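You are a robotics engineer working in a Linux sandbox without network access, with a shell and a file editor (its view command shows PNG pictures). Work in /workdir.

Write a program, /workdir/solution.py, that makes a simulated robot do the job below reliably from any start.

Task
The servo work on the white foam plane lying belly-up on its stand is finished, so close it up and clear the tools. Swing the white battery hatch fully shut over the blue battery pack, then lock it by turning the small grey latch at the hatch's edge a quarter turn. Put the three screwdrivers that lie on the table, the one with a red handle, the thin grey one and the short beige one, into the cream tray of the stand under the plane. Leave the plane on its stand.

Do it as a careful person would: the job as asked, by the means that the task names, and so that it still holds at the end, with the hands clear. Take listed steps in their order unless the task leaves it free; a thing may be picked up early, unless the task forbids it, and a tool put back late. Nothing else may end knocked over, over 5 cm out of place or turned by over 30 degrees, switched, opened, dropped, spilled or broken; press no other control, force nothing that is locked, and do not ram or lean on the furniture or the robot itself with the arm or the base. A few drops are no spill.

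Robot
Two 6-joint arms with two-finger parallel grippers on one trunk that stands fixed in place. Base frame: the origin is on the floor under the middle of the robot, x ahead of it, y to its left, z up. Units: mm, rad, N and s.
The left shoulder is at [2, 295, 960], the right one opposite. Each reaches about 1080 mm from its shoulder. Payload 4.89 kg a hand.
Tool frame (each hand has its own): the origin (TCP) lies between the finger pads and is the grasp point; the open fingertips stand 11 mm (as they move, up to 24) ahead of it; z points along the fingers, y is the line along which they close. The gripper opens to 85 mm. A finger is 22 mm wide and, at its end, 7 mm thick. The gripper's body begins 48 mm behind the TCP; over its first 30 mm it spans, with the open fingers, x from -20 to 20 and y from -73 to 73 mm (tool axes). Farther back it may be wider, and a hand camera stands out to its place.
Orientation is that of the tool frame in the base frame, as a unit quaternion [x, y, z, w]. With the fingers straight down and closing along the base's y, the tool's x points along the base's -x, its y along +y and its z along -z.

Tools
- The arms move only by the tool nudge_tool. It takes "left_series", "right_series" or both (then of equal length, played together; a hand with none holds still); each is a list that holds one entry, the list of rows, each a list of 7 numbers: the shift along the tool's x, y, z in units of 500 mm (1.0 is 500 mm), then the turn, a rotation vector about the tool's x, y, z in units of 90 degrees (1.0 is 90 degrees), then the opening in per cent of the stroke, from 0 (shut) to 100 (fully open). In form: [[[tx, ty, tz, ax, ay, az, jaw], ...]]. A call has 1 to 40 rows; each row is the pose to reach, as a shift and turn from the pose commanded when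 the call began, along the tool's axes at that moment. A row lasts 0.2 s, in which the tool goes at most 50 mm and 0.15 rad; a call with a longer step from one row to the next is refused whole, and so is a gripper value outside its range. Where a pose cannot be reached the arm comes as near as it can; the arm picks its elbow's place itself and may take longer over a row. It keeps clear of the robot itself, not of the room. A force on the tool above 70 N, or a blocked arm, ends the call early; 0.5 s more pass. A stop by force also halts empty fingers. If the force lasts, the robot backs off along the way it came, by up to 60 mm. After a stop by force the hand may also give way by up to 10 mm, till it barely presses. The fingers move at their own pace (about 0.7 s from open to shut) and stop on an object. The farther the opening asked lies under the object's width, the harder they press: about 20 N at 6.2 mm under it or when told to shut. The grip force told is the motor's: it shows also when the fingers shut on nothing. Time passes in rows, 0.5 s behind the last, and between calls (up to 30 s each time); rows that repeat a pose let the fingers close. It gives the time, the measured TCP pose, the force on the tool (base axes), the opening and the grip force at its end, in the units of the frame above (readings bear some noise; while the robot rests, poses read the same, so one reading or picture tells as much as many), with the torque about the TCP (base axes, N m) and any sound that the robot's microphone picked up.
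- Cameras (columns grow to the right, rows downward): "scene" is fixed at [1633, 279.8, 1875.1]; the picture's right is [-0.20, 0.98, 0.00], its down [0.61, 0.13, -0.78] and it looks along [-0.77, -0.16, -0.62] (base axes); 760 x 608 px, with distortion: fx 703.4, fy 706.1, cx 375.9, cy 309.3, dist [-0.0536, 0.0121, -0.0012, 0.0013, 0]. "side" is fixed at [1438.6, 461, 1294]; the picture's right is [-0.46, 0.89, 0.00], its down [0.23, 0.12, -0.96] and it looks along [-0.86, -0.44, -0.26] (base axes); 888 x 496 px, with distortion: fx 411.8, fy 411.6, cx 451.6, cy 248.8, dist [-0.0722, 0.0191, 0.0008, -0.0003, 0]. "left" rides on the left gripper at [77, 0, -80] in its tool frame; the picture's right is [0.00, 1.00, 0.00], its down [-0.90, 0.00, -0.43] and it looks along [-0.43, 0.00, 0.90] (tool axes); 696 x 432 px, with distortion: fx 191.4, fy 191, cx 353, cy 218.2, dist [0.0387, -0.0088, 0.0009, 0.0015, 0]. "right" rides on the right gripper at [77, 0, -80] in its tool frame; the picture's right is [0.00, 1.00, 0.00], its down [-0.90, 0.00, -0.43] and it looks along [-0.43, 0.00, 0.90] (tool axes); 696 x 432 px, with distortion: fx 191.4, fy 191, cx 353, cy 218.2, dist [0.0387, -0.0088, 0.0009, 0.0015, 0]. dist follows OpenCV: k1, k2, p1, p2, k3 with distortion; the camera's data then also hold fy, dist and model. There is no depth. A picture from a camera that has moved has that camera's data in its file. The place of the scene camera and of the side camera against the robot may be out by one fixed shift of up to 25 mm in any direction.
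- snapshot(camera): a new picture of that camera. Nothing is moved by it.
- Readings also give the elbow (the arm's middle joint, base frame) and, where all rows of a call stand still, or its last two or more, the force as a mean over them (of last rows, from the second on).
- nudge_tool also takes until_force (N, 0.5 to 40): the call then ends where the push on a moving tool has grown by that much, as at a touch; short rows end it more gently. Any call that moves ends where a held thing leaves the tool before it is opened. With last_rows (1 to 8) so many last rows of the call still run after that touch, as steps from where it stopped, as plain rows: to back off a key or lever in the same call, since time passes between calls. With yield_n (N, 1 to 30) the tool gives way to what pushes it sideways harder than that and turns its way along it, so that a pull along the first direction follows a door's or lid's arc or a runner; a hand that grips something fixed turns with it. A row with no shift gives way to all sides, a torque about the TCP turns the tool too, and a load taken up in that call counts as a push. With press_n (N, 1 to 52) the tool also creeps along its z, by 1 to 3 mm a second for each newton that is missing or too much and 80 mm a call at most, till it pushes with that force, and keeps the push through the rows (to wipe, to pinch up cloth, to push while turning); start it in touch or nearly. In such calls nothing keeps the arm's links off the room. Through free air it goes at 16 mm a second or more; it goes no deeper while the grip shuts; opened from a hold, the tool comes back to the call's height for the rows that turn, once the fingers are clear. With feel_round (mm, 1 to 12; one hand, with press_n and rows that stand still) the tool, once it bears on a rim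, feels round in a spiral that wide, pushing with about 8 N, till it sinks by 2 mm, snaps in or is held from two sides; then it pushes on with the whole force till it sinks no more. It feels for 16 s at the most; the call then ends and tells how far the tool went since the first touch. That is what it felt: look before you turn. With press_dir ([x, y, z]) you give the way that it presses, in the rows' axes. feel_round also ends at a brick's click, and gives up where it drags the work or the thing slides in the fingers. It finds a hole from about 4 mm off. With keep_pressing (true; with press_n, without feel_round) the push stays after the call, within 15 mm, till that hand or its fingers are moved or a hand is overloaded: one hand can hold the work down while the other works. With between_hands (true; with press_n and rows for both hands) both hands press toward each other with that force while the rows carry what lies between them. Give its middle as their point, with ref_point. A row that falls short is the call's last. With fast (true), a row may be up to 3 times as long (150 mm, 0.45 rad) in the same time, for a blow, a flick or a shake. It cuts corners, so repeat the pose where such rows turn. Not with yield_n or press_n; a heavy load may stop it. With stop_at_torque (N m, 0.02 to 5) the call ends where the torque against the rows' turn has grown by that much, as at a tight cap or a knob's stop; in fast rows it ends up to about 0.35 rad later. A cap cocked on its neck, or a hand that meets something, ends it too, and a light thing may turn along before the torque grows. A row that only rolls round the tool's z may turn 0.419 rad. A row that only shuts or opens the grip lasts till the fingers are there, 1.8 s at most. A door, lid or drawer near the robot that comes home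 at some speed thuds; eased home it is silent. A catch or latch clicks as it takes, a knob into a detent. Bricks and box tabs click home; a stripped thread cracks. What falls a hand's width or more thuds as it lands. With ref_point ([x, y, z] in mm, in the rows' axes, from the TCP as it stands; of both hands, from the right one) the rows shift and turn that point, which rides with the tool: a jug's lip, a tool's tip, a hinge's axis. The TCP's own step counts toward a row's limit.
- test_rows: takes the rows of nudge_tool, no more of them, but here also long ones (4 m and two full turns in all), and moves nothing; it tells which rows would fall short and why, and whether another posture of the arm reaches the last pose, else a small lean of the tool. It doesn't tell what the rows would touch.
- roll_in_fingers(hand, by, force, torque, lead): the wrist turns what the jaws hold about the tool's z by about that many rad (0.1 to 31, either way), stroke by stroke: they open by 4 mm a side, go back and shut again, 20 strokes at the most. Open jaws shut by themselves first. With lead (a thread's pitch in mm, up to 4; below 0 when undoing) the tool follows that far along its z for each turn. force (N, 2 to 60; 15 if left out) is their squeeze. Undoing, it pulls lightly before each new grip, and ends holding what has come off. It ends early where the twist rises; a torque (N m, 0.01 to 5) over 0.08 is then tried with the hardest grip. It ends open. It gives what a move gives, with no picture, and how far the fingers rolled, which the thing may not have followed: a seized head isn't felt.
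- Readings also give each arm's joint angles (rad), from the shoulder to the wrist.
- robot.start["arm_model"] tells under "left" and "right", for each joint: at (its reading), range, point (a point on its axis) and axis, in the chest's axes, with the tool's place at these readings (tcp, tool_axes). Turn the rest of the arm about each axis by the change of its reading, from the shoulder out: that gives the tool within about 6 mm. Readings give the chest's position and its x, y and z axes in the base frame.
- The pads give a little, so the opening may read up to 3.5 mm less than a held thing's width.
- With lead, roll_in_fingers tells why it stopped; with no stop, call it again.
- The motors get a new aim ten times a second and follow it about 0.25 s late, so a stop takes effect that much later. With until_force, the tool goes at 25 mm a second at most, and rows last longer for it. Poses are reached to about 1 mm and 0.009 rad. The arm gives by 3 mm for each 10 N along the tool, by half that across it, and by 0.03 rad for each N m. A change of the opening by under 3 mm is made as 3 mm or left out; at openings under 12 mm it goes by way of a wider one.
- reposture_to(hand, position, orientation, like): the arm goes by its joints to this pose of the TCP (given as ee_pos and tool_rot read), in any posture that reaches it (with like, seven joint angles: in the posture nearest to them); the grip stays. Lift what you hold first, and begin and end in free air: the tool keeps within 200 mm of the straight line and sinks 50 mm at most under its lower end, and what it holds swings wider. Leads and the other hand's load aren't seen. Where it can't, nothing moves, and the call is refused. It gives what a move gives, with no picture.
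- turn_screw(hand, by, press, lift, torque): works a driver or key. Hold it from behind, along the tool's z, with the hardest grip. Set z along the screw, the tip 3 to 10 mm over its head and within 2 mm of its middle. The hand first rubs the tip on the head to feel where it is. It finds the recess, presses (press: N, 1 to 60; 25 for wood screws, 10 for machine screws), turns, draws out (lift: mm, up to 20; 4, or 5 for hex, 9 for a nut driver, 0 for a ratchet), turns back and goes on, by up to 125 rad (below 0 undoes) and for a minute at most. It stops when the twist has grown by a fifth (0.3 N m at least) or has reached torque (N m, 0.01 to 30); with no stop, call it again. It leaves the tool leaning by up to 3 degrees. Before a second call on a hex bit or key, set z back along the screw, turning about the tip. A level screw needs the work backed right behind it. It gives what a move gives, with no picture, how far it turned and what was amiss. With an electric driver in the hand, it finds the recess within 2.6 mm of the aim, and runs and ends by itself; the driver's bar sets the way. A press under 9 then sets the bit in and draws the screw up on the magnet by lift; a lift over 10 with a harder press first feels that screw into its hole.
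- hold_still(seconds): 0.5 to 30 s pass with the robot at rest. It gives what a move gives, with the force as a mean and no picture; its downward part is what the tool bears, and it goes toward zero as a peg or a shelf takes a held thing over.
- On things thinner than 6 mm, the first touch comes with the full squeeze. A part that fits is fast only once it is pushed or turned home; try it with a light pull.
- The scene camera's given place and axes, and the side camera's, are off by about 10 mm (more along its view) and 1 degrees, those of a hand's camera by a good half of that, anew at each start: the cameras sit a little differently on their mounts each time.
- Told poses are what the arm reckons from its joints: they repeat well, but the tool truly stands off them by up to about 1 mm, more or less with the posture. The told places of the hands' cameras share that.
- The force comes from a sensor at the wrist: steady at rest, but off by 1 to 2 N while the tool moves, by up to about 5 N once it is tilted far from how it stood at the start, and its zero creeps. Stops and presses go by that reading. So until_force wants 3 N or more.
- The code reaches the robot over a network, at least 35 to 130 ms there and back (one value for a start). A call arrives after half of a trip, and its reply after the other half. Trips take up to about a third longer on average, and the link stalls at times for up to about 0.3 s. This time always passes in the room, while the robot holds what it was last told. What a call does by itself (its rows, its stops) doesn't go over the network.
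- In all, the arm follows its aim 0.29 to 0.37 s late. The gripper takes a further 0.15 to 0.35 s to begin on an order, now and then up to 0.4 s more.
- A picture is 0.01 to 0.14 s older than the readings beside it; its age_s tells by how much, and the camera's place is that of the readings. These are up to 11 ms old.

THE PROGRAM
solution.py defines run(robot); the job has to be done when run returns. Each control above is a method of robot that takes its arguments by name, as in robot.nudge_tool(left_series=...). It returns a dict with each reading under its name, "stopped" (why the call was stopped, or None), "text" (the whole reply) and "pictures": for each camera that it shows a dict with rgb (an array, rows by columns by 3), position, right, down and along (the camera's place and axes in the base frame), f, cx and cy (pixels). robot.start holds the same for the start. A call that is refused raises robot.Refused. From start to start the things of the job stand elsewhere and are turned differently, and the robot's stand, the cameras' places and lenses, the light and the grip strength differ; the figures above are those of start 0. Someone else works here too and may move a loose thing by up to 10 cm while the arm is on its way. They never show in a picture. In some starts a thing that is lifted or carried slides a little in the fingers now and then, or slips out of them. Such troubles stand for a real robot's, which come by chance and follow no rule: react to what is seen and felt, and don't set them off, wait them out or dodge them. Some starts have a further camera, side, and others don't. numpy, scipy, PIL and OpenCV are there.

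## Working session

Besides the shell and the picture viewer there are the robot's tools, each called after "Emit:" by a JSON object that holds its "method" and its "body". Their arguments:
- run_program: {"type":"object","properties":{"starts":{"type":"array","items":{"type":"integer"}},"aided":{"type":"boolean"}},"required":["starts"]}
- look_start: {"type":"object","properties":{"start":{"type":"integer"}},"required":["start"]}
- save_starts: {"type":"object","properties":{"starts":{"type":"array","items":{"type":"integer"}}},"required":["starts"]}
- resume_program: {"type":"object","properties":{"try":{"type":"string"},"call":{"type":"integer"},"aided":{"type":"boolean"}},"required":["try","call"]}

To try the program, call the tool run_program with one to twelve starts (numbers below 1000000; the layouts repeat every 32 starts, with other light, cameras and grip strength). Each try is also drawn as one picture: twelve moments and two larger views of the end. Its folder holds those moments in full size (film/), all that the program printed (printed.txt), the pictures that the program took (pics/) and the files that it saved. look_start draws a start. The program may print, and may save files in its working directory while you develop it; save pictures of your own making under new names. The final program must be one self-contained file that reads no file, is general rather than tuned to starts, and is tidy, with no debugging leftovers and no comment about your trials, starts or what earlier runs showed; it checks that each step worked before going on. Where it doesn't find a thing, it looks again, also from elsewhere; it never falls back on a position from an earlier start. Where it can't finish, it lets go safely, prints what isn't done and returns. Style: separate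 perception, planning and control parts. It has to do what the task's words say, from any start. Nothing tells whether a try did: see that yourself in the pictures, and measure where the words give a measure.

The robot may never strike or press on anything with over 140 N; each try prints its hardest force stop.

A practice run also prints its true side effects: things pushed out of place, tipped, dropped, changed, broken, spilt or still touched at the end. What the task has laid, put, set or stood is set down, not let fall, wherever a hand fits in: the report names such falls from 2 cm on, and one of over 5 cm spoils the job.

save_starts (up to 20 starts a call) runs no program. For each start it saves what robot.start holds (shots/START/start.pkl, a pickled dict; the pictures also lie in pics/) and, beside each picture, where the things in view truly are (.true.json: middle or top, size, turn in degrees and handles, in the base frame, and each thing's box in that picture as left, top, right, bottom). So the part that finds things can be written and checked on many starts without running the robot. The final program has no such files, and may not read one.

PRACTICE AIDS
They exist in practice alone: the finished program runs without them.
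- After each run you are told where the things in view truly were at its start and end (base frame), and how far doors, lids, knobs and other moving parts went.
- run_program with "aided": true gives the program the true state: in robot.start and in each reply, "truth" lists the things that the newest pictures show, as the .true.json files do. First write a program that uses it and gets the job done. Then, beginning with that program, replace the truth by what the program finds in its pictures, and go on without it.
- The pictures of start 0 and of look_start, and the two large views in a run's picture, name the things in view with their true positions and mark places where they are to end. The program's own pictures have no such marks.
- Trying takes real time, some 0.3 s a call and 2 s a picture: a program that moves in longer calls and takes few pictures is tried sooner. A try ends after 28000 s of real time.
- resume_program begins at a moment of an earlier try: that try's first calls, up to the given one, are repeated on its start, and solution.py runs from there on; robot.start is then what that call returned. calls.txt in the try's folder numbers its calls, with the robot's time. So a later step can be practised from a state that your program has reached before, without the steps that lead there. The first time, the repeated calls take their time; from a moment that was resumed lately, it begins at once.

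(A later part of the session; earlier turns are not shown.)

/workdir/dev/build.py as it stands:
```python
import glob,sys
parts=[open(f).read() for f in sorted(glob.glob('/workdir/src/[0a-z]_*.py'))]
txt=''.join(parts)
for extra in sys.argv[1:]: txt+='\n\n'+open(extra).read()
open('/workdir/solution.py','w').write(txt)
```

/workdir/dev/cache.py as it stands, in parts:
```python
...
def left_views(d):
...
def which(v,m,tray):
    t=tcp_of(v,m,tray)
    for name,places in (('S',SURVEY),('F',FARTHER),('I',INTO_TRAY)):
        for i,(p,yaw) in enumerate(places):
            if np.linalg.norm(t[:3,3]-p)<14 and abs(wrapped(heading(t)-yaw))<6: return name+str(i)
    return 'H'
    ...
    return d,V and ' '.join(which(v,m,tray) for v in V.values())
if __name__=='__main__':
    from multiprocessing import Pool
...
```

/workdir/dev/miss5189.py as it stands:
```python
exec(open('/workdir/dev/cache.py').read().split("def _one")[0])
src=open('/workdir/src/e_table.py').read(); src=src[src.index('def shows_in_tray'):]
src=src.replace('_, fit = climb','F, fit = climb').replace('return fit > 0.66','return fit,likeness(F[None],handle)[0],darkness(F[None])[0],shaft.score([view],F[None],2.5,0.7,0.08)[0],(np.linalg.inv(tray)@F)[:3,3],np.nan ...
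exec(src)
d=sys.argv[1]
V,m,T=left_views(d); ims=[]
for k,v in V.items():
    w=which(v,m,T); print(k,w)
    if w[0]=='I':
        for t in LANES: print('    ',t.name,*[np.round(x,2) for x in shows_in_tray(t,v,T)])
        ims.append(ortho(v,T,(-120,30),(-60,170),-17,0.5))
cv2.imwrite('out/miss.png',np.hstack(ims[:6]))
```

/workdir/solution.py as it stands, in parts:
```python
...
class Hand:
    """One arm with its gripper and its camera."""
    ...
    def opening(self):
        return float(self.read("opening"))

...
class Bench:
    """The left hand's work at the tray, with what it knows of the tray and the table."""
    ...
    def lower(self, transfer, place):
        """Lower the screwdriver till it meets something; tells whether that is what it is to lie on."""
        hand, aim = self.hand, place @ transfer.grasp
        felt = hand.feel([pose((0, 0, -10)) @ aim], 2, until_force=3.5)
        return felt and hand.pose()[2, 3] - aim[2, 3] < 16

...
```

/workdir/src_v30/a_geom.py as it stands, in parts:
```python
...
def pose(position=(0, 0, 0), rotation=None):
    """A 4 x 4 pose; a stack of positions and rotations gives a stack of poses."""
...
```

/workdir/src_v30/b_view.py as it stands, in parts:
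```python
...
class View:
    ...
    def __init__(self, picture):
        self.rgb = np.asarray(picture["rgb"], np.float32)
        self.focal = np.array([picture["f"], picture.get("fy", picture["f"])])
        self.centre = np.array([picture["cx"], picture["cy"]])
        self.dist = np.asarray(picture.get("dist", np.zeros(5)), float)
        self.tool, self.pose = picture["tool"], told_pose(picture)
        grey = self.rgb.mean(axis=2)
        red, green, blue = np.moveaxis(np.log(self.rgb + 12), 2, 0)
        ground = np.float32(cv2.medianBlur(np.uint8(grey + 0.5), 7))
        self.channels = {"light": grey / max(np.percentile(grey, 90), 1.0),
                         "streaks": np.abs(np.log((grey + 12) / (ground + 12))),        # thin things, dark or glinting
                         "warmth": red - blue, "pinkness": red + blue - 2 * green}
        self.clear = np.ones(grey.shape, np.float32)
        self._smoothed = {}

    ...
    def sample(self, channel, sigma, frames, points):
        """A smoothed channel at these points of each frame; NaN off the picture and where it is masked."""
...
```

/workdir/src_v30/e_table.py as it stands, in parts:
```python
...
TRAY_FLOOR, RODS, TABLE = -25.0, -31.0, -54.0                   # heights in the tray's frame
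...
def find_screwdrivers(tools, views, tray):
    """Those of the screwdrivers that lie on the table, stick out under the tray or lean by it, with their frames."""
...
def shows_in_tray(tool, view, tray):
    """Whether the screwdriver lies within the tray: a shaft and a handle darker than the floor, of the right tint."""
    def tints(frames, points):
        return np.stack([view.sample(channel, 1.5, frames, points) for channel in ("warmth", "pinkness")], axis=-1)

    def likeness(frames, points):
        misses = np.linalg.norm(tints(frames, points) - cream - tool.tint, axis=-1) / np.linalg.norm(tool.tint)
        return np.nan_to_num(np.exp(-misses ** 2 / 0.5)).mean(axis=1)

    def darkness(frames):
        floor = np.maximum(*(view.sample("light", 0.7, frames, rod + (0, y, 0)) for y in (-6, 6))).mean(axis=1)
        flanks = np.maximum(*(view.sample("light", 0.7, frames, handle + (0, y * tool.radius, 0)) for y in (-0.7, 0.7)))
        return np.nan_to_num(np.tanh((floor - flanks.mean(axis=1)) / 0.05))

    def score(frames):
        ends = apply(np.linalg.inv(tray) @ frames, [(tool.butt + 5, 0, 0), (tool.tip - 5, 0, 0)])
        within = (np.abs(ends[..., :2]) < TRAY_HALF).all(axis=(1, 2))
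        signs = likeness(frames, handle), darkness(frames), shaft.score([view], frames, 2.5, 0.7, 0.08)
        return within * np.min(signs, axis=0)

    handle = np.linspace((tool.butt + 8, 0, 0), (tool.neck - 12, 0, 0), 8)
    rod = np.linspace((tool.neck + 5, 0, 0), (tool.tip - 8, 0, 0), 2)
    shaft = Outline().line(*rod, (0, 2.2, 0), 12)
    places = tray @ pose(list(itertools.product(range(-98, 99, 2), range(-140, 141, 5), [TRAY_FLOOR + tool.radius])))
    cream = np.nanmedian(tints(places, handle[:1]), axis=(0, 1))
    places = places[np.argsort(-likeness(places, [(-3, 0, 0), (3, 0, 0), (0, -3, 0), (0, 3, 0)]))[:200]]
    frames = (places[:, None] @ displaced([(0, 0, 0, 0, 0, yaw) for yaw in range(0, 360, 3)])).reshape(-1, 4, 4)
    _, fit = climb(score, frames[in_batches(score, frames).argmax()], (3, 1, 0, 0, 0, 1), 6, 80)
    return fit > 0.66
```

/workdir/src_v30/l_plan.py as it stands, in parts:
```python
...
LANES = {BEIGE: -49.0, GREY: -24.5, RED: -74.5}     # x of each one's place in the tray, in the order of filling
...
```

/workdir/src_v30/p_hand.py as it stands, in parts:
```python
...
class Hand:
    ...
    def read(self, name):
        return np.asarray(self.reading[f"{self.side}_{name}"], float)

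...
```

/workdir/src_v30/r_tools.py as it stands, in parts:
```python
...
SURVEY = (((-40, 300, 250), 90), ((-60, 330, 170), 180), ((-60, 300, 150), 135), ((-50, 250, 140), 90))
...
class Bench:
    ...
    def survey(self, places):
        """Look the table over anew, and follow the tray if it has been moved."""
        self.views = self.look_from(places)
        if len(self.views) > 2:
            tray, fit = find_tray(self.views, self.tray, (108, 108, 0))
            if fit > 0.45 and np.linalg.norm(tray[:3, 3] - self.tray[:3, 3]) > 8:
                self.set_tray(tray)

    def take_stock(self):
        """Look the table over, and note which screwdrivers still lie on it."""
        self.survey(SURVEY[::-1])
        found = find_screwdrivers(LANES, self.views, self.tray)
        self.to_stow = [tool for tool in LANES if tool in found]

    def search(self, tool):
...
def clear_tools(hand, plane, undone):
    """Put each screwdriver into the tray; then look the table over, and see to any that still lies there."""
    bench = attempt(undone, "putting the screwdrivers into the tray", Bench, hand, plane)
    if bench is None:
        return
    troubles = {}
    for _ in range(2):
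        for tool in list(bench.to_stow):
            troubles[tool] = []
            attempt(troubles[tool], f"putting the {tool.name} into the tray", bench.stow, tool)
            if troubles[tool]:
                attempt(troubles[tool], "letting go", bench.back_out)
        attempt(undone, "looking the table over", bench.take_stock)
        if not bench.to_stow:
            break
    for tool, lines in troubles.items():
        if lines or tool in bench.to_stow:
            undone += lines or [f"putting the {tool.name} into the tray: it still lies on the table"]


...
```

View /workdir/out/miss.png

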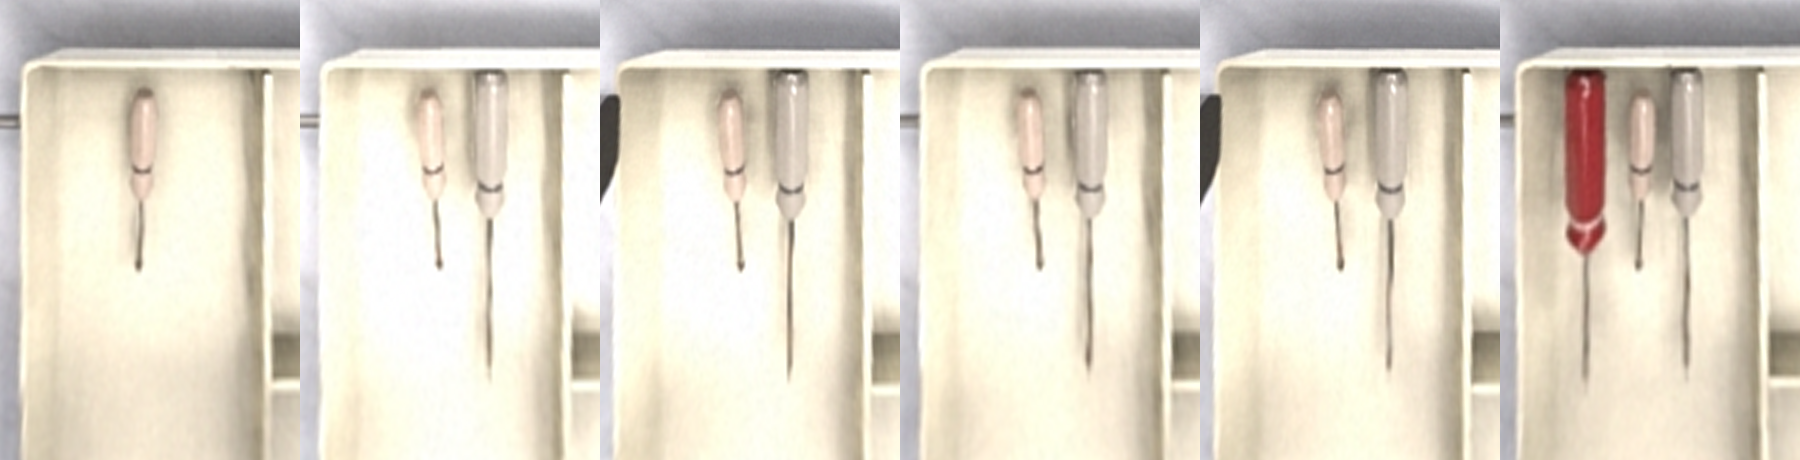

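```bash
cd /workdir && cat > dev/clip.py <<'E'
exec(open('/workdir/dev/cache.py').read().split("def _one")[0])
for d in sys.argv[1:]:
    V,m,T=left_views(d); print(d)
    for k,v in [(k,v) for k,v in V.items() if which(v,m,T)[0]=='I'][1:3]:
        v.channels['peak']=v.rgb.max(axis=2)
        places=T@pose(list(itertools.product(range(-98,99,2),range(-140,141,5),[TRAY_FLOOR+8])))
        pk,w,p=[v.sample(c,1.5,places,[(-26,0,0)])[:,0] for c in ('peak','warmth','pinkness')]
        print('  ',k,'all %.3f %.3f'%(np.nanmedian(w),np.nanmedian(p)),end=' | ')
        for a,b in ((0,150),(150,180),(180,210),(210,230),(230,240),(240,247),(247,252),(252,256)):
            s=(pk>=a)&(pk<b)
            if s.sum()>20: print('%d: n%d %.2f %.2f'%(a,s.sum(),np.median(w[s]),np.median(p[s])),end='; ')
        print()
E
python3 dev/clip.py runs/035_start5189 runs/035_start5090 runs/035_start5156 runs/035_start5255 runs/034_start5024 runs/034_start5321 runs/034_start5519
```

```text
runs/035_start5189
   105 all 0.055 -0.037 | 150: n41 0.21 -0.09; 180: n305 0.19 -0.07; 210: n510 0.14 -0.04; 230: n324 0.12 -0.04; 240: n257 0.12 -0.05; 247: n394 0.11 -0.05; 252: n2560 0.02 -0.02; 
   107 all 0.096 -0.054 | 150: n108 0.22 -0.09; 180: n380 0.18 -0.06; 210: n431 0.15 -0.05; 230: n247 0.15 -0.05; 240: n220 0.14 -0.06; 247: n283 0.11 -0.05; 252: n1920 0.06 -0.05; 
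runs/035_start5090
   106 all 0.056 -0.049 | 0: n329 0.09 -0.07; 150: n871 0.06 -0.04; 180: n1576 0.05 -0.05; 210: n812 0.05 -0.05; 230: n82 0.05 -0.05; 
   128 all 0.057 -0.047 | 0: n494 0.12 -0.00; 150: n746 0.07 -0.04; 180: n1229 0.05 -0.05; 210: n856 0.05 -0.05; 230: n165 0.05 -0.05; 240: n117 0.05 -0.05; 247: n38 0.05 -0.05; 
runs/035_start5156
   126 all 0.016 -0.027 | 0: n567 0.03 -0.04; 150: n1328 0.01 -0.02; 180: n2327 0.02 -0.03; 210: n239 0.02 -0.03; 
   146 all 0.016 -0.025 | 0: n599 0.06 -0.01; 150: n841 0.02 -0.02; 180: n1873 0.01 -0.02; 210: n917 0.01 -0.03; 230: n152 0.02 -0.03; 
runs/035_start5255
   129 all 0.000 -0.013 | 0: n568 0.02 -0.03; 150: n1306 -0.00 -0.01; 180: n2065 -0.00 -0.01; 210: n73 0.00 -0.01; 
   149 all 0.000 -0.010 | 0: n1469 0.02 -0.00; 150: n2013 -0.00 -0.01; 180: n579 -0.00 -0.01; 
runs/034_start5024
   127 all 0.146 -0.093 | 0: n729 0.17 -0.11; 150: n1749 0.15 -0.10; 180: n2626 0.14 -0.09; 210: n378 0.14 -0.10; 
   148 all 0.147 -0.092 | 0: n969 0.19 -0.09; 150: n1844 0.16 -0.09; 180: n2262 0.14 -0.09; 210: n396 0.14 -0.10; 
runs/034_start5321
   107 all 0.020 -0.057 | 0: n518 0.04 -0.07; 150: n1091 0.02 -0.06; 180: n2018 0.02 -0.06; 210: n193 0.01 -0.06; 
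   148 all 0.019 -0.055 | 0: n969 0.05 -0.05; 150: n1366 0.02 -0.05; 180: n1309 0.02 -0.06; 210: n142 0.01 -0.06; 
runs/034_start5519
   104 all 0.134 -0.068 | 0: n1061 0.15 -0.08; 150: n1515 0.13 -0.07; 180: n1453 0.13 -0.07; 
   147 all 0.134 -0.066 | 0: n1482 0.16 -0.06; 150: n1635 0.13 -0.06; 180: n992 0.13 -0.07; 
```

```bash
cd /workdir && python3 - <<'E'
def sub(f,a,b):
    s=open(f).read(); assert s.count(a)==1,(f,a,s.count(a)); open(f,'w').write(s.replace(a,b))
sub('src/b_view.py','''                         "warmth": red - blue, "pinkness": red + blue - 2 * green}
''','''                         "warmth": red - blue, "pinkness": red + blue - 2 * green, "peak": self.rgb.max(axis=2)}
''')
sub('src/e_table.py','''    cream = np.nanmedian(tints(places, handle[:1]), axis=(0, 1))
''','''    peaks = view.sample("peak", 1.5, places, handle[:1])
    true_colour = peaks <= max(250, np.nanpercentile(peaks, 20))    # where it is blown out, the floor looks white
    cream = np.median(tints(places, handle[:1])[true_colour], axis=0)
''')
sub('src/r_tools.py','''        """Look the table over, and note which screwdrivers still lie on it."""
        self.survey(SURVEY[::-1])
        found = find_screwdrivers(LANES, self.views, self.tray)
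        self.to_stow = [tool for tool in LANES if tool in found]
''','''        """Look the table over; a screwdriver is still to stow if it lies there or has not been seen in the tray."""
        self.survey(SURVEY[::-1])
        found = find_screwdrivers(LANES, self.views, self.tray)
        self.to_stow = [tool for tool in LANES if tool in found or tool in self.to_stow]
''')
sub('src/r_tools.py','''    """Put each screwdriver into the tray; then look the table over, and see to any that still lies there."""
''','''    """Put each screwdriver into the tray; then look the table over, and see again to any that is not stowed."""
''')
sub('src/r_tools.py','''    for tool, lines in troubles.items():
        if lines or tool in bench.to_stow:
            undone += lines or [f"putting the {tool.name} into the tray: it still lies on the table"]
''','''    for tool in bench.to_stow:
        undone += troubles[tool] or [f"putting the {tool.name} into the tray: it still lies on the table"]
''')
E
cat > dev/traystat3.py <<'E'
exec(open('/workdir/dev/cache.py').read().split("def _one")[0])
from multiprocessing import Pool
FN={}
for k,f in (('old','src_v30'),('new','src')):
    src=open(f'/workdir/{f}/e_table.py').read(); src=src[src.index('def shows_in_tray'):].replace('return fit > 0.66','return fit')
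    exec(src); FN[k]=shows_in_tray
def one(d):
    try: V,m,tray=left_views(d)
    except Exception as e: return []
    if not V: return []
    out=[]; n=0; last=None
    for j,(k,v) in enumerate(V.items()):
        w=which(v,m,tray); n+=(w=='I0' and last=='H'); last=w
        inside=[0,1,2][:n]
        if w[0]=='I' or j==3:
            clipped=(v.channels['peak']>250).mean()>0.002
            for i,t in enumerate(LANES):
                a=FN['new'](t,v,tray)
                out.append((d[5:]+':%d'%k,i,i in inside,inside[-1:]==[i],{'new':a,'old':FN['old'](t,v,tray) if clipped else a}))
    return out
if __name__=='__main__':
    ds=sorted(sum([glob.glob(a) for a in sys.argv[1:]],[]))
    with Pool(2) as p: R=sum(p.map(one,ds,1),[])
    pickle.dump(R,open('/tmp/traystat3.pkl','wb'))
    for i in range(3):
        for a in FN:
            pos=sorted((round(r[4][a],2),r[0]) for r in R if r[1]==i and r[3]); neg=sorted((round(r[4][a],2),r[0]) for r in R if r[1]==i and not r[2])
            print(i,a,len(pos),pos[:5],'\n      neg',len(neg),neg[-4:])
E
ls runs | cut -d_ -f1 | uniq -c | tail -16; nproc; python3 dev/miss5189.py runs/035_start5189 | grep -A3 " I"; time timeout 500 python3 dev/traystat3.py 'runs/03[045]_*' 'runs/029_*'
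```

```text
     12 019
      2 020
      2 021
     12 022
      1 023
      5 024
      1 025
     12 026
      1 027
      5 028
     12 029
     12 030
      2 032
      2 033
     12 034
     10 035
2
84 I0
     short beige screwdriver 0.96 0.96 0.98 0.96 [-53.45  93.97 -18.5 ] [0.06 0.05]
     thin grey screwdriver 0.29 0.29 0.69 0.32 [ 23.32 -54.91 -16.7 ] [-0.01  0.01]
     red screwdriver 0.17 0.17 0.98 0.25 [-49.51  99.93 -15.  ] [0.05 0.05]
--
105 I0
     short beige screwdriver 0.84 0.84 0.85 0.9 [-58.28 101.5  -18.5 ] [0.04 0.04]
     thin grey screwdriver 0.71 0.71 0.99 0.81 [-23.52 108.89 -16.7 ] [-0.02  0.04]
     red screwdriver 0.16 0.16 0.83 0.24 [-57.8  100.58 -15.  ] [0.04 0.02]
107 I1
     short beige screwdriver 0.96 0.96 0.96 0.97 [-59.53 101.24 -18.5 ] [0.05 0.05]
     thin grey screwdriver 0.97 0.97 1.0 0.98 [-24.66 103.35 -16.7 ] [-0.04  0.05]
     red screwdriver 0.17 0.17 1.0 0.25 [-52.13  99.5  -15.  ] [0.04 0.05]
--
128 I0
     short beige screwdriver 0.96 0.96 0.96 0.98 [-59.45  97.94 -18.5 ] [0.05 0.05]
     thin grey screwdriver 0.84 0.84 1.0 0.87 [-23.54 102.32 -16.7 ] [-0.02  0.04]
     red screwdriver 0.17 0.17 0.99 0.24 [-54.76  99.63 -15.  ] [0.05 0.04]
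130 I1
     short beige screwdriver 0.97 0.97 0.99 0.97 [-49.45  96.37 -18.5 ] [0.05 0.05]
     thin grey screwdriver 0.97 0.97 1.0 0.97 [-23.21 103.37 -16.7 ] [-0.04  0.05]
     red screwdriver 0.17 0.17 1.0 0.26 [-52.94 100.59 -15.  ] [0.04 0.05]
--
152 I0
     short beige screwdriver 0.96 0.97 1.0 0.96 [-54.99  95.7  -18.5 ] [0.05 0.06]
     thin grey screwdriver 0.91 0.91 1.0 0.94 [-25.59 101.6  -16.7 ] [-0.03  0.04]
     red screwdriver 0.96 0.96 1.0 0.97 [-73.97  98.86 -15.  ] [0.71 0.92]
0 old 47 [(0.58, '029_start3187:107'), (0.77, '029_start3187:109'), (0.91, '029_start3082:86'), (0.92, '029_start3012:84'), (0.92, '030_start4236:82')] 
      neg 46 [(0.31, '029_start3222:62'), (0.31, '030_start4169:61'), (0.32, '030_start4033:61'), (0.55, '035_start5189:61')]
0 new 47 [(0.58, '029_start3187:107'), (0.77, '029_start3187:109'), (0.91, '029_start3082:86'), (0.92, '029_start3012:84'), (0.92, '030_start4236:82')] 
      neg 46 [(0.28, '035_start5189:61'), (0.31, '029_start3222:62'), (0.31, '030_start4169:61'), (0.32, '030_start4033:61')]
1 old 49 [(0.29, '035_start5189:105'), (0.49, '035_start5189:107'), (0.5, '035_start5189:128'), (0.63, '035_start5189:130'), (0.84, '034_start5816:107')] 
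      neg 93 [(0.52, '035_start5387:105'), (0.56, '034_start5915:83'), (0.57, '029_start3012:84'), (0.57, '035_start5486:83')]
1 new 49 [(0.71, '035_start5189:105'), (0.84, '034_start5816:107'), (0.84, '035_start5189:128'), (0.87, '034_start5519:104'), (0.88, '035_start5453:105')] 
      neg 93 [(0.52, '035_start5387:105'), (0.56, '034_start5915:83'), (0.57, '029_start3012:84'), (0.57, '035_start5486:83')]
2 old 46 [(0.9, '029_start3187:150'), (0.91, '029_start3327:128'), (0.91, '030_start4033:127'), (0.91, '030_start4169:126'), (0.92, '029_start3047:127')] 
      neg 142 [(0.18, '035_start5189:128'), (0.18, '035_start5189:130'), (0.18, '035_start5189:84'), (0.19, '035_start5189:107')]
2 new 46 [(0.9, '029_start3187:150'), (0.91, '029_start3327:128'), (0.91, '030_start4033:127'), (0.91, '030_start4169:126'), (0.92, '029_start3047:127')] 
      neg 142 [(0.17, '035_start5486:104'), (0.17, '035_start5486:83'), (0.17, '035_start5552:103'), (0.17, '035_start5552:81')]
real	2m53.185s
user	5m8.051s
sys	0m24.322s
```

```bash
cd /workdir && python3 dev/miss5189.py runs/029_start3187 | grep -A1 " I"
```

```text
107 I0
     short beige screwdriver 0.58 0.9 0.61 0.58 [-51.66  54.92 -18.5 ] [0.04 0.06]
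--
109 I1
     short beige screwdriver 0.77 0.77 0.79 0.89 [-50.21  63.3  -18.5 ] [0.03 0.07]
--
130 I0
     short beige screwdriver 0.78 0.84 0.79 0.78 [-49.54  51.13 -18.5 ] [0.04 0.07]
--
150 I0
     short beige screwdriver 0.7 0.7 0.79 0.7 [-50.11  73.47 -18.5 ] [0.03 0.06]
```

View /workdir/out/miss.png

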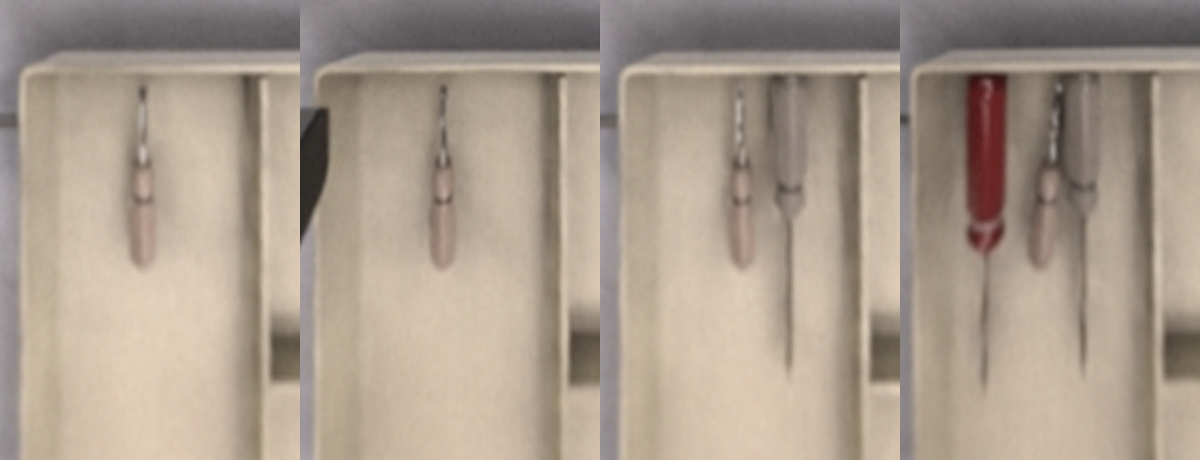

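```bash
cd /workdir && cat > dev/sliplog.py <<'E'
def NOTE(*a):
    with open('notes.txt','a') as f: print(*a,file=f)
_play=Hand.play
def play(self,poses,**o):
    r=_play(self,poses,**o); R=self.reading
    snd=[l for l in R['text'].split('\n') if any(w in l.lower() for w in ('sound','thud','heard','click'))]
    if r or snd: NOTE('%.1f'%R['clock'],self.side,self.pose()[:3,3].round(),'grip',round(self.grip,1),'open',self.opening(),'|',R['stopped'],'|',snd)
    return r
Hand.play=play
_holds=Bench.holds
def holds(self,t):
    r=_holds(self,t)
    if not r: NOTE('%.1f'%self.hand.reading['clock'],'NOT HELD',t.hold,self.hand.opening(),self.hand.pose()[:3,3].round())
    return r
Bench.holds=holds
E
python3 dev/build.py dev/sliplog.py && python3 -m py_compile solution.py && echo ok
```

```text
ok
```

Emit:
{"method": "run_program", "body": {"starts": [5189,5024,5519], "aided": true}}

```text
start 5189: the program ran to its end; ended at 246 s after 108 calls; force stops 0; side effects: none; picture: runs/036_start5189/film.png
truly, at the start (base frame, mm): battery hatch middle [721.0, -140.0, 1166.0], turned to 80.0 degrees (shut 0.0, open 165.0); hatch latch middle [650.0, -86.0, 1131.0], turned to 90.0 degrees (shut 0.0, open 90.0); flat screwdriver middle [839.0, 259.0, 770.0], turned -8.0 degrees; parts tray middle [741.0, -72.0, 797.0], turned 168.0 degrees; fine screwdriver middle [716.0, 232.0, 768.0], turned 135.0 degrees; pocket screwdriver middle [640.0, 166.0, 766.0], turned 135.0 degrees; elevator link adjuster middle [246.0, -55.0, 1092.0], turned to 360.0 degrees (shut 0.0, open 1080.0); elevator middle [209.0, -11.0, 1068.0], turned to 3.0 degrees (shut 0.0, open 30.0); right main wheel middle [646.0, 38.0, 1200.0], turned to -0.2 degrees (shut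 0.0, open 360.0); rudder link adjuster middle [255.0, 10.0, 1033.0], turned to -360.0 degrees (shut 0.0, open 1080.0)
truly, at the end (base frame, mm): battery hatch middle [726.0, -100.0, 1121.0], turned to -0.0 degrees (shut 0.0, open 165.0); hatch latch middle [653.0, -90.0, 1131.0], turned to 0.5 degrees (shut 0.0, open 90.0); flat screwdriver middle [675.0, 0.0, 798.0], turned -101.0 degrees; parts tray middle [739.0, -71.0, 797.0], turned 169.0 degrees; fine screwdriver middle [724.0, -8.0, 797.0], turned -101.0 degrees; pocket screwdriver middle [705.0, 14.0, 795.0], turned -105.0 degrees; left main wheel middle [603.0, -210.0, 1193.0], turned to -0.1 degrees (shut 0.0, open 360.0); right main wheel middle [646.0, 38.0, 1200.0], turned to -0.0 degrees (shut 0.0, open 360.0); elevator trim slider middle [942.0, 111.0, 815.0], slid to 0.0 (shut -9.0, open 9.0); foam trainer plane middle [589.0, -76.0, 1037.0], turned 170.0 degrees; elevator stick middle [960.0, 80.0, 831.0], turned to -0.0 degrees (shut 0.0, open 25.0); servo tester knob middle [890.0, 390.0, 785.0], turned to -120.0 degrees (shut -120.0, open 120.0); servo horn middle [849.0, 424.0, 788.0], turned to -45.0 degrees (shut 0.0, open 60.0); transmitter power switch middle [984.0, 124.0, 814.0], slid to 11.0 (shut 0.0, open 11.0); aileron gimbal middle [960.0, 80.0, 802.0], turned to 0.0 degrees (shut 0.0, open 25.0); servo tester middle [884.0, 396.0, 773.0], turned 135.0 degrees
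truly, parts that move: battery hatch turns from 0 (shut) to 165 (open) degrees: 80 at the start, -0 to 80 on the way, -0 at the end; hatch latch turns from 0 (shut) to 90 (open) degrees: 90 at the start, 0.5 to 90 on the way, 0.5 at the end; elevator link adjuster turns from 0 (shut) to 1080 (open) degrees: 360 at the start, 360 to 360 on the way, 360 at the end; elevator turns from 0 (shut) to 30 (open) degrees: 3 at the start, 3 to 3.4 on the way, 3.4 at the end; right main wheel turns from 0 (shut) to 360 (open) degrees: -0.2 at the start, -0.2 to -0 on the way, -0 at the end; rudder link adjuster turns from 0 (shut) to 1080 (open) degrees: -360 at the start, -360 to -360 on the way, -360 at the end; left main wheel turns from 0 (shut) to 360 (open) degrees: -0.2 at the start, -0.2 to -0.1 on the way, -0.1 at the end; nose wheel turns from 0 (shut) to 360 (open) degrees: -0.2 at the start, -0.2 to -0.1 on the way, -0.1 at the end
The hatch is shut and locked, and the three screwdrivers lie in the tray.

start 5024: the program ran to its end; ended at 253 s after 109 calls; force stops 0; side effects: none; picture: runs/036_start5024/film.png
truly, at the start (base frame, mm): battery hatch middle [721.0, -140.0, 1166.0], turned to 80.0 degrees (shut 0.0, open 165.0); hatch latch middle [650.0, -86.0, 1131.0], turned to 90.0 degrees (shut 0.0, open 90.0); flat screwdriver middle [758.0, 361.0, 770.0], turned 117.0 degrees; parts tray middle [741.0, -72.0, 797.0], turned 168.0 degrees; fine screwdriver middle [716.0, 232.0, 768.0], turned 135.0 degrees; pocket screwdriver middle [640.0, 166.0, 766.0], turned 135.0 degrees; elevator link adjuster middle [246.0, -55.0, 1092.0], turned to 360.0 degrees (shut 0.0, open 1080.0); left main wheel middle [603.0, -210.0,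 1194.0], turned to -0.2 degrees (shut 0.0, open 360.0); right main wheel middle [646.0, 38.0, 1200.0], turned to -0.2 degrees (shut 0.0, open 360.0); elevator middle [209.0, -11.0, 1068.0], turned to 3.0 degrees (shut 0.0, open 30.0); rudder link adjuster middle [255.0, 10.0, 1033.0], turned to -360.0 degrees (shut 0.0, open 1080.0); foam trainer plane middle [589.0, -76.0, 1037.0], turned 170.0 degrees; battery strap middle [692.0, -115.0, 1086.0], its own corners [[696.0, -130.0, 1064.0], [680.0, -127.0, 1065.0], [688.0, -88.0, 1090.0], [704.0, -91.0, 1089.0]], 79% lying open; battery pack middle [694.0, -108.0, 1074.0], turned 170.0 degrees; rudder middle [181.0, -3.0, 976.0], turned to -3.0 degrees (shut 0.0, open 35.0)
truly, at the end (base frame, mm): battery hatch middle [726.0, -100.0, 1121.0], turned to -0.0 degrees (shut 0.0, open 165.0); hatch latch middle [652.0, -90.0, 1131.0], turned to 0.5 degrees (shut 0.0, open 90.0); flat screwdriver middle [678.0, -1.0, 798.0], turned -102.0 degrees; parts tray middle [740.0, -71.0, 797.0], turned 169.0 degrees; fine screwdriver middle [725.0, -7.0, 797.0], turned -102.0 degrees; pocket screwdriver middle [706.0, 17.0, 795.0], turned -104.0 degrees; left main wheel middle [602.0, -210.0, 1193.0], turned to -0.1 degrees (shut 0.0, open 360.0); right main wheel middle [646.0, 38.0, 1200.0], turned to -0.1 degrees (shut 0.0, open 360.0); elevator trim slider middle [942.0, 111.0, 815.0], slid to 0.0 (shut -9.0, open 9.0); foam trainer plane middle [589.0, -76.0, 1037.0], turned 170.0 degrees; elevator stick middle [960.0, 80.0, 831.0], turned to -0.0 degrees (shut 0.0, open 25.0); servo tester knob middle [890.0, 390.0, 785.0], turned to -120.0 degrees (shut -120.0, open 120.0); servo horn middle [849.0, 424.0, 788.0],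 turned to -45.0 degrees (shut 0.0, open 60.0); transmitter power switch middle [984.0, 124.0, 814.0], slid to 11.0 (shut 0.0, open 11.0); servo tester middle [884.0, 396.0, 773.0], turned 135.0 degrees; aileron gimbal middle [960.0, 80.0, 802.0], turned to 0.0 degrees (shut 0.0, open 25.0)
truly, parts that move: battery hatch turns from 0 (shut) to 165 (open) degrees: 80 at the start, -0 to 80 on the way, -0 at the end; hatch latch turns from 0 (shut) to 90 (open) degrees: 90 at the start, 0.5 to 90 on the way, 0.5 at the end; elevator link adjuster turns from 0 (shut) to 1080 (open) degrees: 360 at the start, 360 to 360 on the way, 360 at the end; left main wheel turns from 0 (shut) to 360 (open) degrees: -0.2 at the start, -0.2 to -0.1 on the way, -0.1 at the end; right main wheel turns from 0 (shut) to 360 (open) degrees: -0.2 at the start, -0.2 to -0.1 on the way, -0.1 at the end; elevator turns from 0 (shut) to 30 (open) degrees: 3 at the start, 3 to 3.4 on the way, 3.4 at the end; rudder link adjuster turns from 0 (shut) to 1080 (open) degrees: -360 at the start, -360 to -360 on the way, -360 at the end; rudder turns from 0 (shut) to 35 (open) degrees: -3 at the start, -3 to -3 on the way, -3 at the end
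The hatch is shut and locked, and the three screwdrivers lie in the tray.

start 5519: the program ran to its end; ended at 248 s after 110 calls; force stops 0; side effects: none; picture: runs/036_start5519/film.png
truly, at the start (base frame, mm): battery hatch middle [721.0, -140.0, 1166.0], turned to 80.0 degrees (shut 0.0, open 165.0); hatch latch middle [650.0, -86.0, 1131.0], turned to 90.0 degrees (shut 0.0, open 90.0); flat screwdriver middle [779.0, 285.0, 770.0], turned -34.0 degrees; parts tray middle [741.0, -72.0, 797.0], turned 168.0 degrees; fine screwdriver middle [716.0, 232.0, 768.0], turned 135.0 degrees; pocket screwdriver middle [640.0, 166.0, 766.0], turned 135.0 degrees; elevator link adjuster middle [246.0, -55.0, 1092.0], turned to 360.0 degrees (shut 0.0, open 1080.0); elevator middle [209.0, -11.0, 1068.0], turned to 3.0 degrees (shut 0.0, open 30.0); right main wheel middle [646.0, 38.0, 1200.0], turned to -0.2 degrees (shut 0.0, open 360.0); rudder middle [181.0, -3.0, 976.0], turned to -3.0 degrees (shut 0.0, open 35.0)
truly, at the end (base frame, mm): battery hatch middle [726.0, -100.0, 1121.0], turned to -0.0 degrees (shut 0.0, open 165.0); hatch latch middle [652.0, -90.0, 1131.0], turned to 0.3 degrees (shut 0.0, open 90.0); flat screwdriver middle [675.0, 0.0, 798.0], turned -101.0 degrees; parts tray middle [740.0, -71.0, 797.0], turned 169.0 degrees; fine screwdriver middle [728.0, -7.0, 797.0], turned -101.0 degrees; pocket screwdriver middle [709.0, 18.0, 795.0], turned -104.0 degrees; left main wheel middle [603.0, -211.0, 1193.0], turned to -0.1 degrees (shut 0.0, open 360.0); right main wheel middle [646.0, 37.0, 1200.0], turned to -0.0 degrees (shut 0.0, open 360.0); elevator trim slider middle [942.0, 111.0, 815.0],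 slid to 0.0 (shut -9.0, open 9.0); foam trainer plane middle [589.0, -76.0, 1037.0], turned 170.0 degrees; elevator stick middle [960.0, 80.0, 831.0], turned to -0.0 degrees (shut 0.0, open 25.0); battery pack middle [694.0, -108.0, 1074.0], turned 170.0 degrees; servo tester knob middle [890.0, 390.0, 785.0], turned to -120.0 degrees (shut -120.0, open 120.0); servo horn middle [849.0, 424.0, 788.0], turned to -45.0 degrees (shut 0.0, open 60.0); transmitter power switch middle [984.0, 124.0, 814.0], slid to 11.0 (shut 0.0, open 11.0); battery strap middle [692.0, -115.0, 1086.0], its own corners [[696.0, -130.0, 1064.0], [680.0, -127.0, 1065.0], [688.0, -88.0, 1090.0], [704.0, -91.0, 1089.0]], 79% lying open
truly, parts that move: battery hatch turns from 0 (shut) to 165 (open) degrees: 80 at the start, -0 to 80 on the way, -0 at the end; hatch latch turns from 0 (shut) to 90 (open) degrees: 90 at the start, 0.3 to 90 on the way, 0.3 at the end; elevator link adjuster turns from 0 (shut) to 1080 (open) degrees: 360 at the start, 360 to 360 on the way, 360 at the end; elevator turns from 0 (shut) to 30 (open) degrees: 3 at the start, 3 to 3.4 on the way, 3.4 at the end; right main wheel turns from 0 (shut) to 360 (open) degrees: -0.2 at the start, -0.2 to -0 on the way, -0 at the end; rudder turns from 0 (shut) to 35 (open) degrees: -3 at the start, -3 to -3 on the way, -3 at the end; left main wheel turns from 0 (shut) to 360 (open) degrees: -0.2 at the start, -0.2 to -0.1 on the way, -0.1 at the end; nose wheel turns from 0 (shut) to 360 (open) degrees: -0.2 at the start, -0.2 to -0.1 on the way, -0.1 at the end
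The hatch is shut and locked, and the three screwdrivers lie in the tray.
```

```bash
cd /workdir && cat runs/036_start5189/notes.txt | cut -c1-260; python3 dev/build.py && python3 -m py_compile solution.py && grep -c "ONCE\|NOTE\|truth" solution.py; awk 'length>120' solution.py | wc -l; cp solution.py /tmp/solution_v31.py; rm -rf src_v31; cp -r src src_v31; md5sum solution.py
```

```text
37.7 right [ 695.  -92. 1148.] grip 0 open 0.0 | stopped in row 14 (right hand): the force on the tool changed by as much as was asked; the commanded pose now lies on the row's line, as far along as the tool got | ['heard: thud']
114.5 left [660. 144. 785.] grip 29.0 open 28.9 | stopped in row 21 (left hand): the force on the tool changed by as much as was asked; the commanded pose now lies on the row's line, as far along as the tool got | []
133.9 left [712.  42. 819.] grip 0 open 13.3 | stopped in row 22 (left hand): the force on the tool changed by as much as was asked; the commanded pose now lies on the row's line, as far along as the tool got | []
166.4 left [747. 200. 784.] grip 32.6 open 33.1 | stopped in row 22 (left hand): the force on the tool changed by as much as was asked; the commanded pose now lies on the row's line, as far along as the tool got | []
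188.1 left [735.  33. 816.] grip 0 open 17.9 | stopped in row 24 (left hand): the force on the tool changed by as much as was asked; the commanded pose now lies on the row's line, as far along as the tool got | []
211.3 left [802. 264. 783.] grip 36.0 open 36.0 | stopped in row 22 (left hand): the force on the tool changed by as much as was asked; the commanded pose now lies on the row's line, as far along as the tool got | []
228.8 left [686.  36. 820.] grip 0 open 22.0 | stopped in row 21 (left hand): the force on the tool changed by as much as was asked; the commanded pose now lies on the row's line, as far along as the tool got | []
0
0
6ca338654ca8759ba07cc3b93661c1dd  solution.py
```

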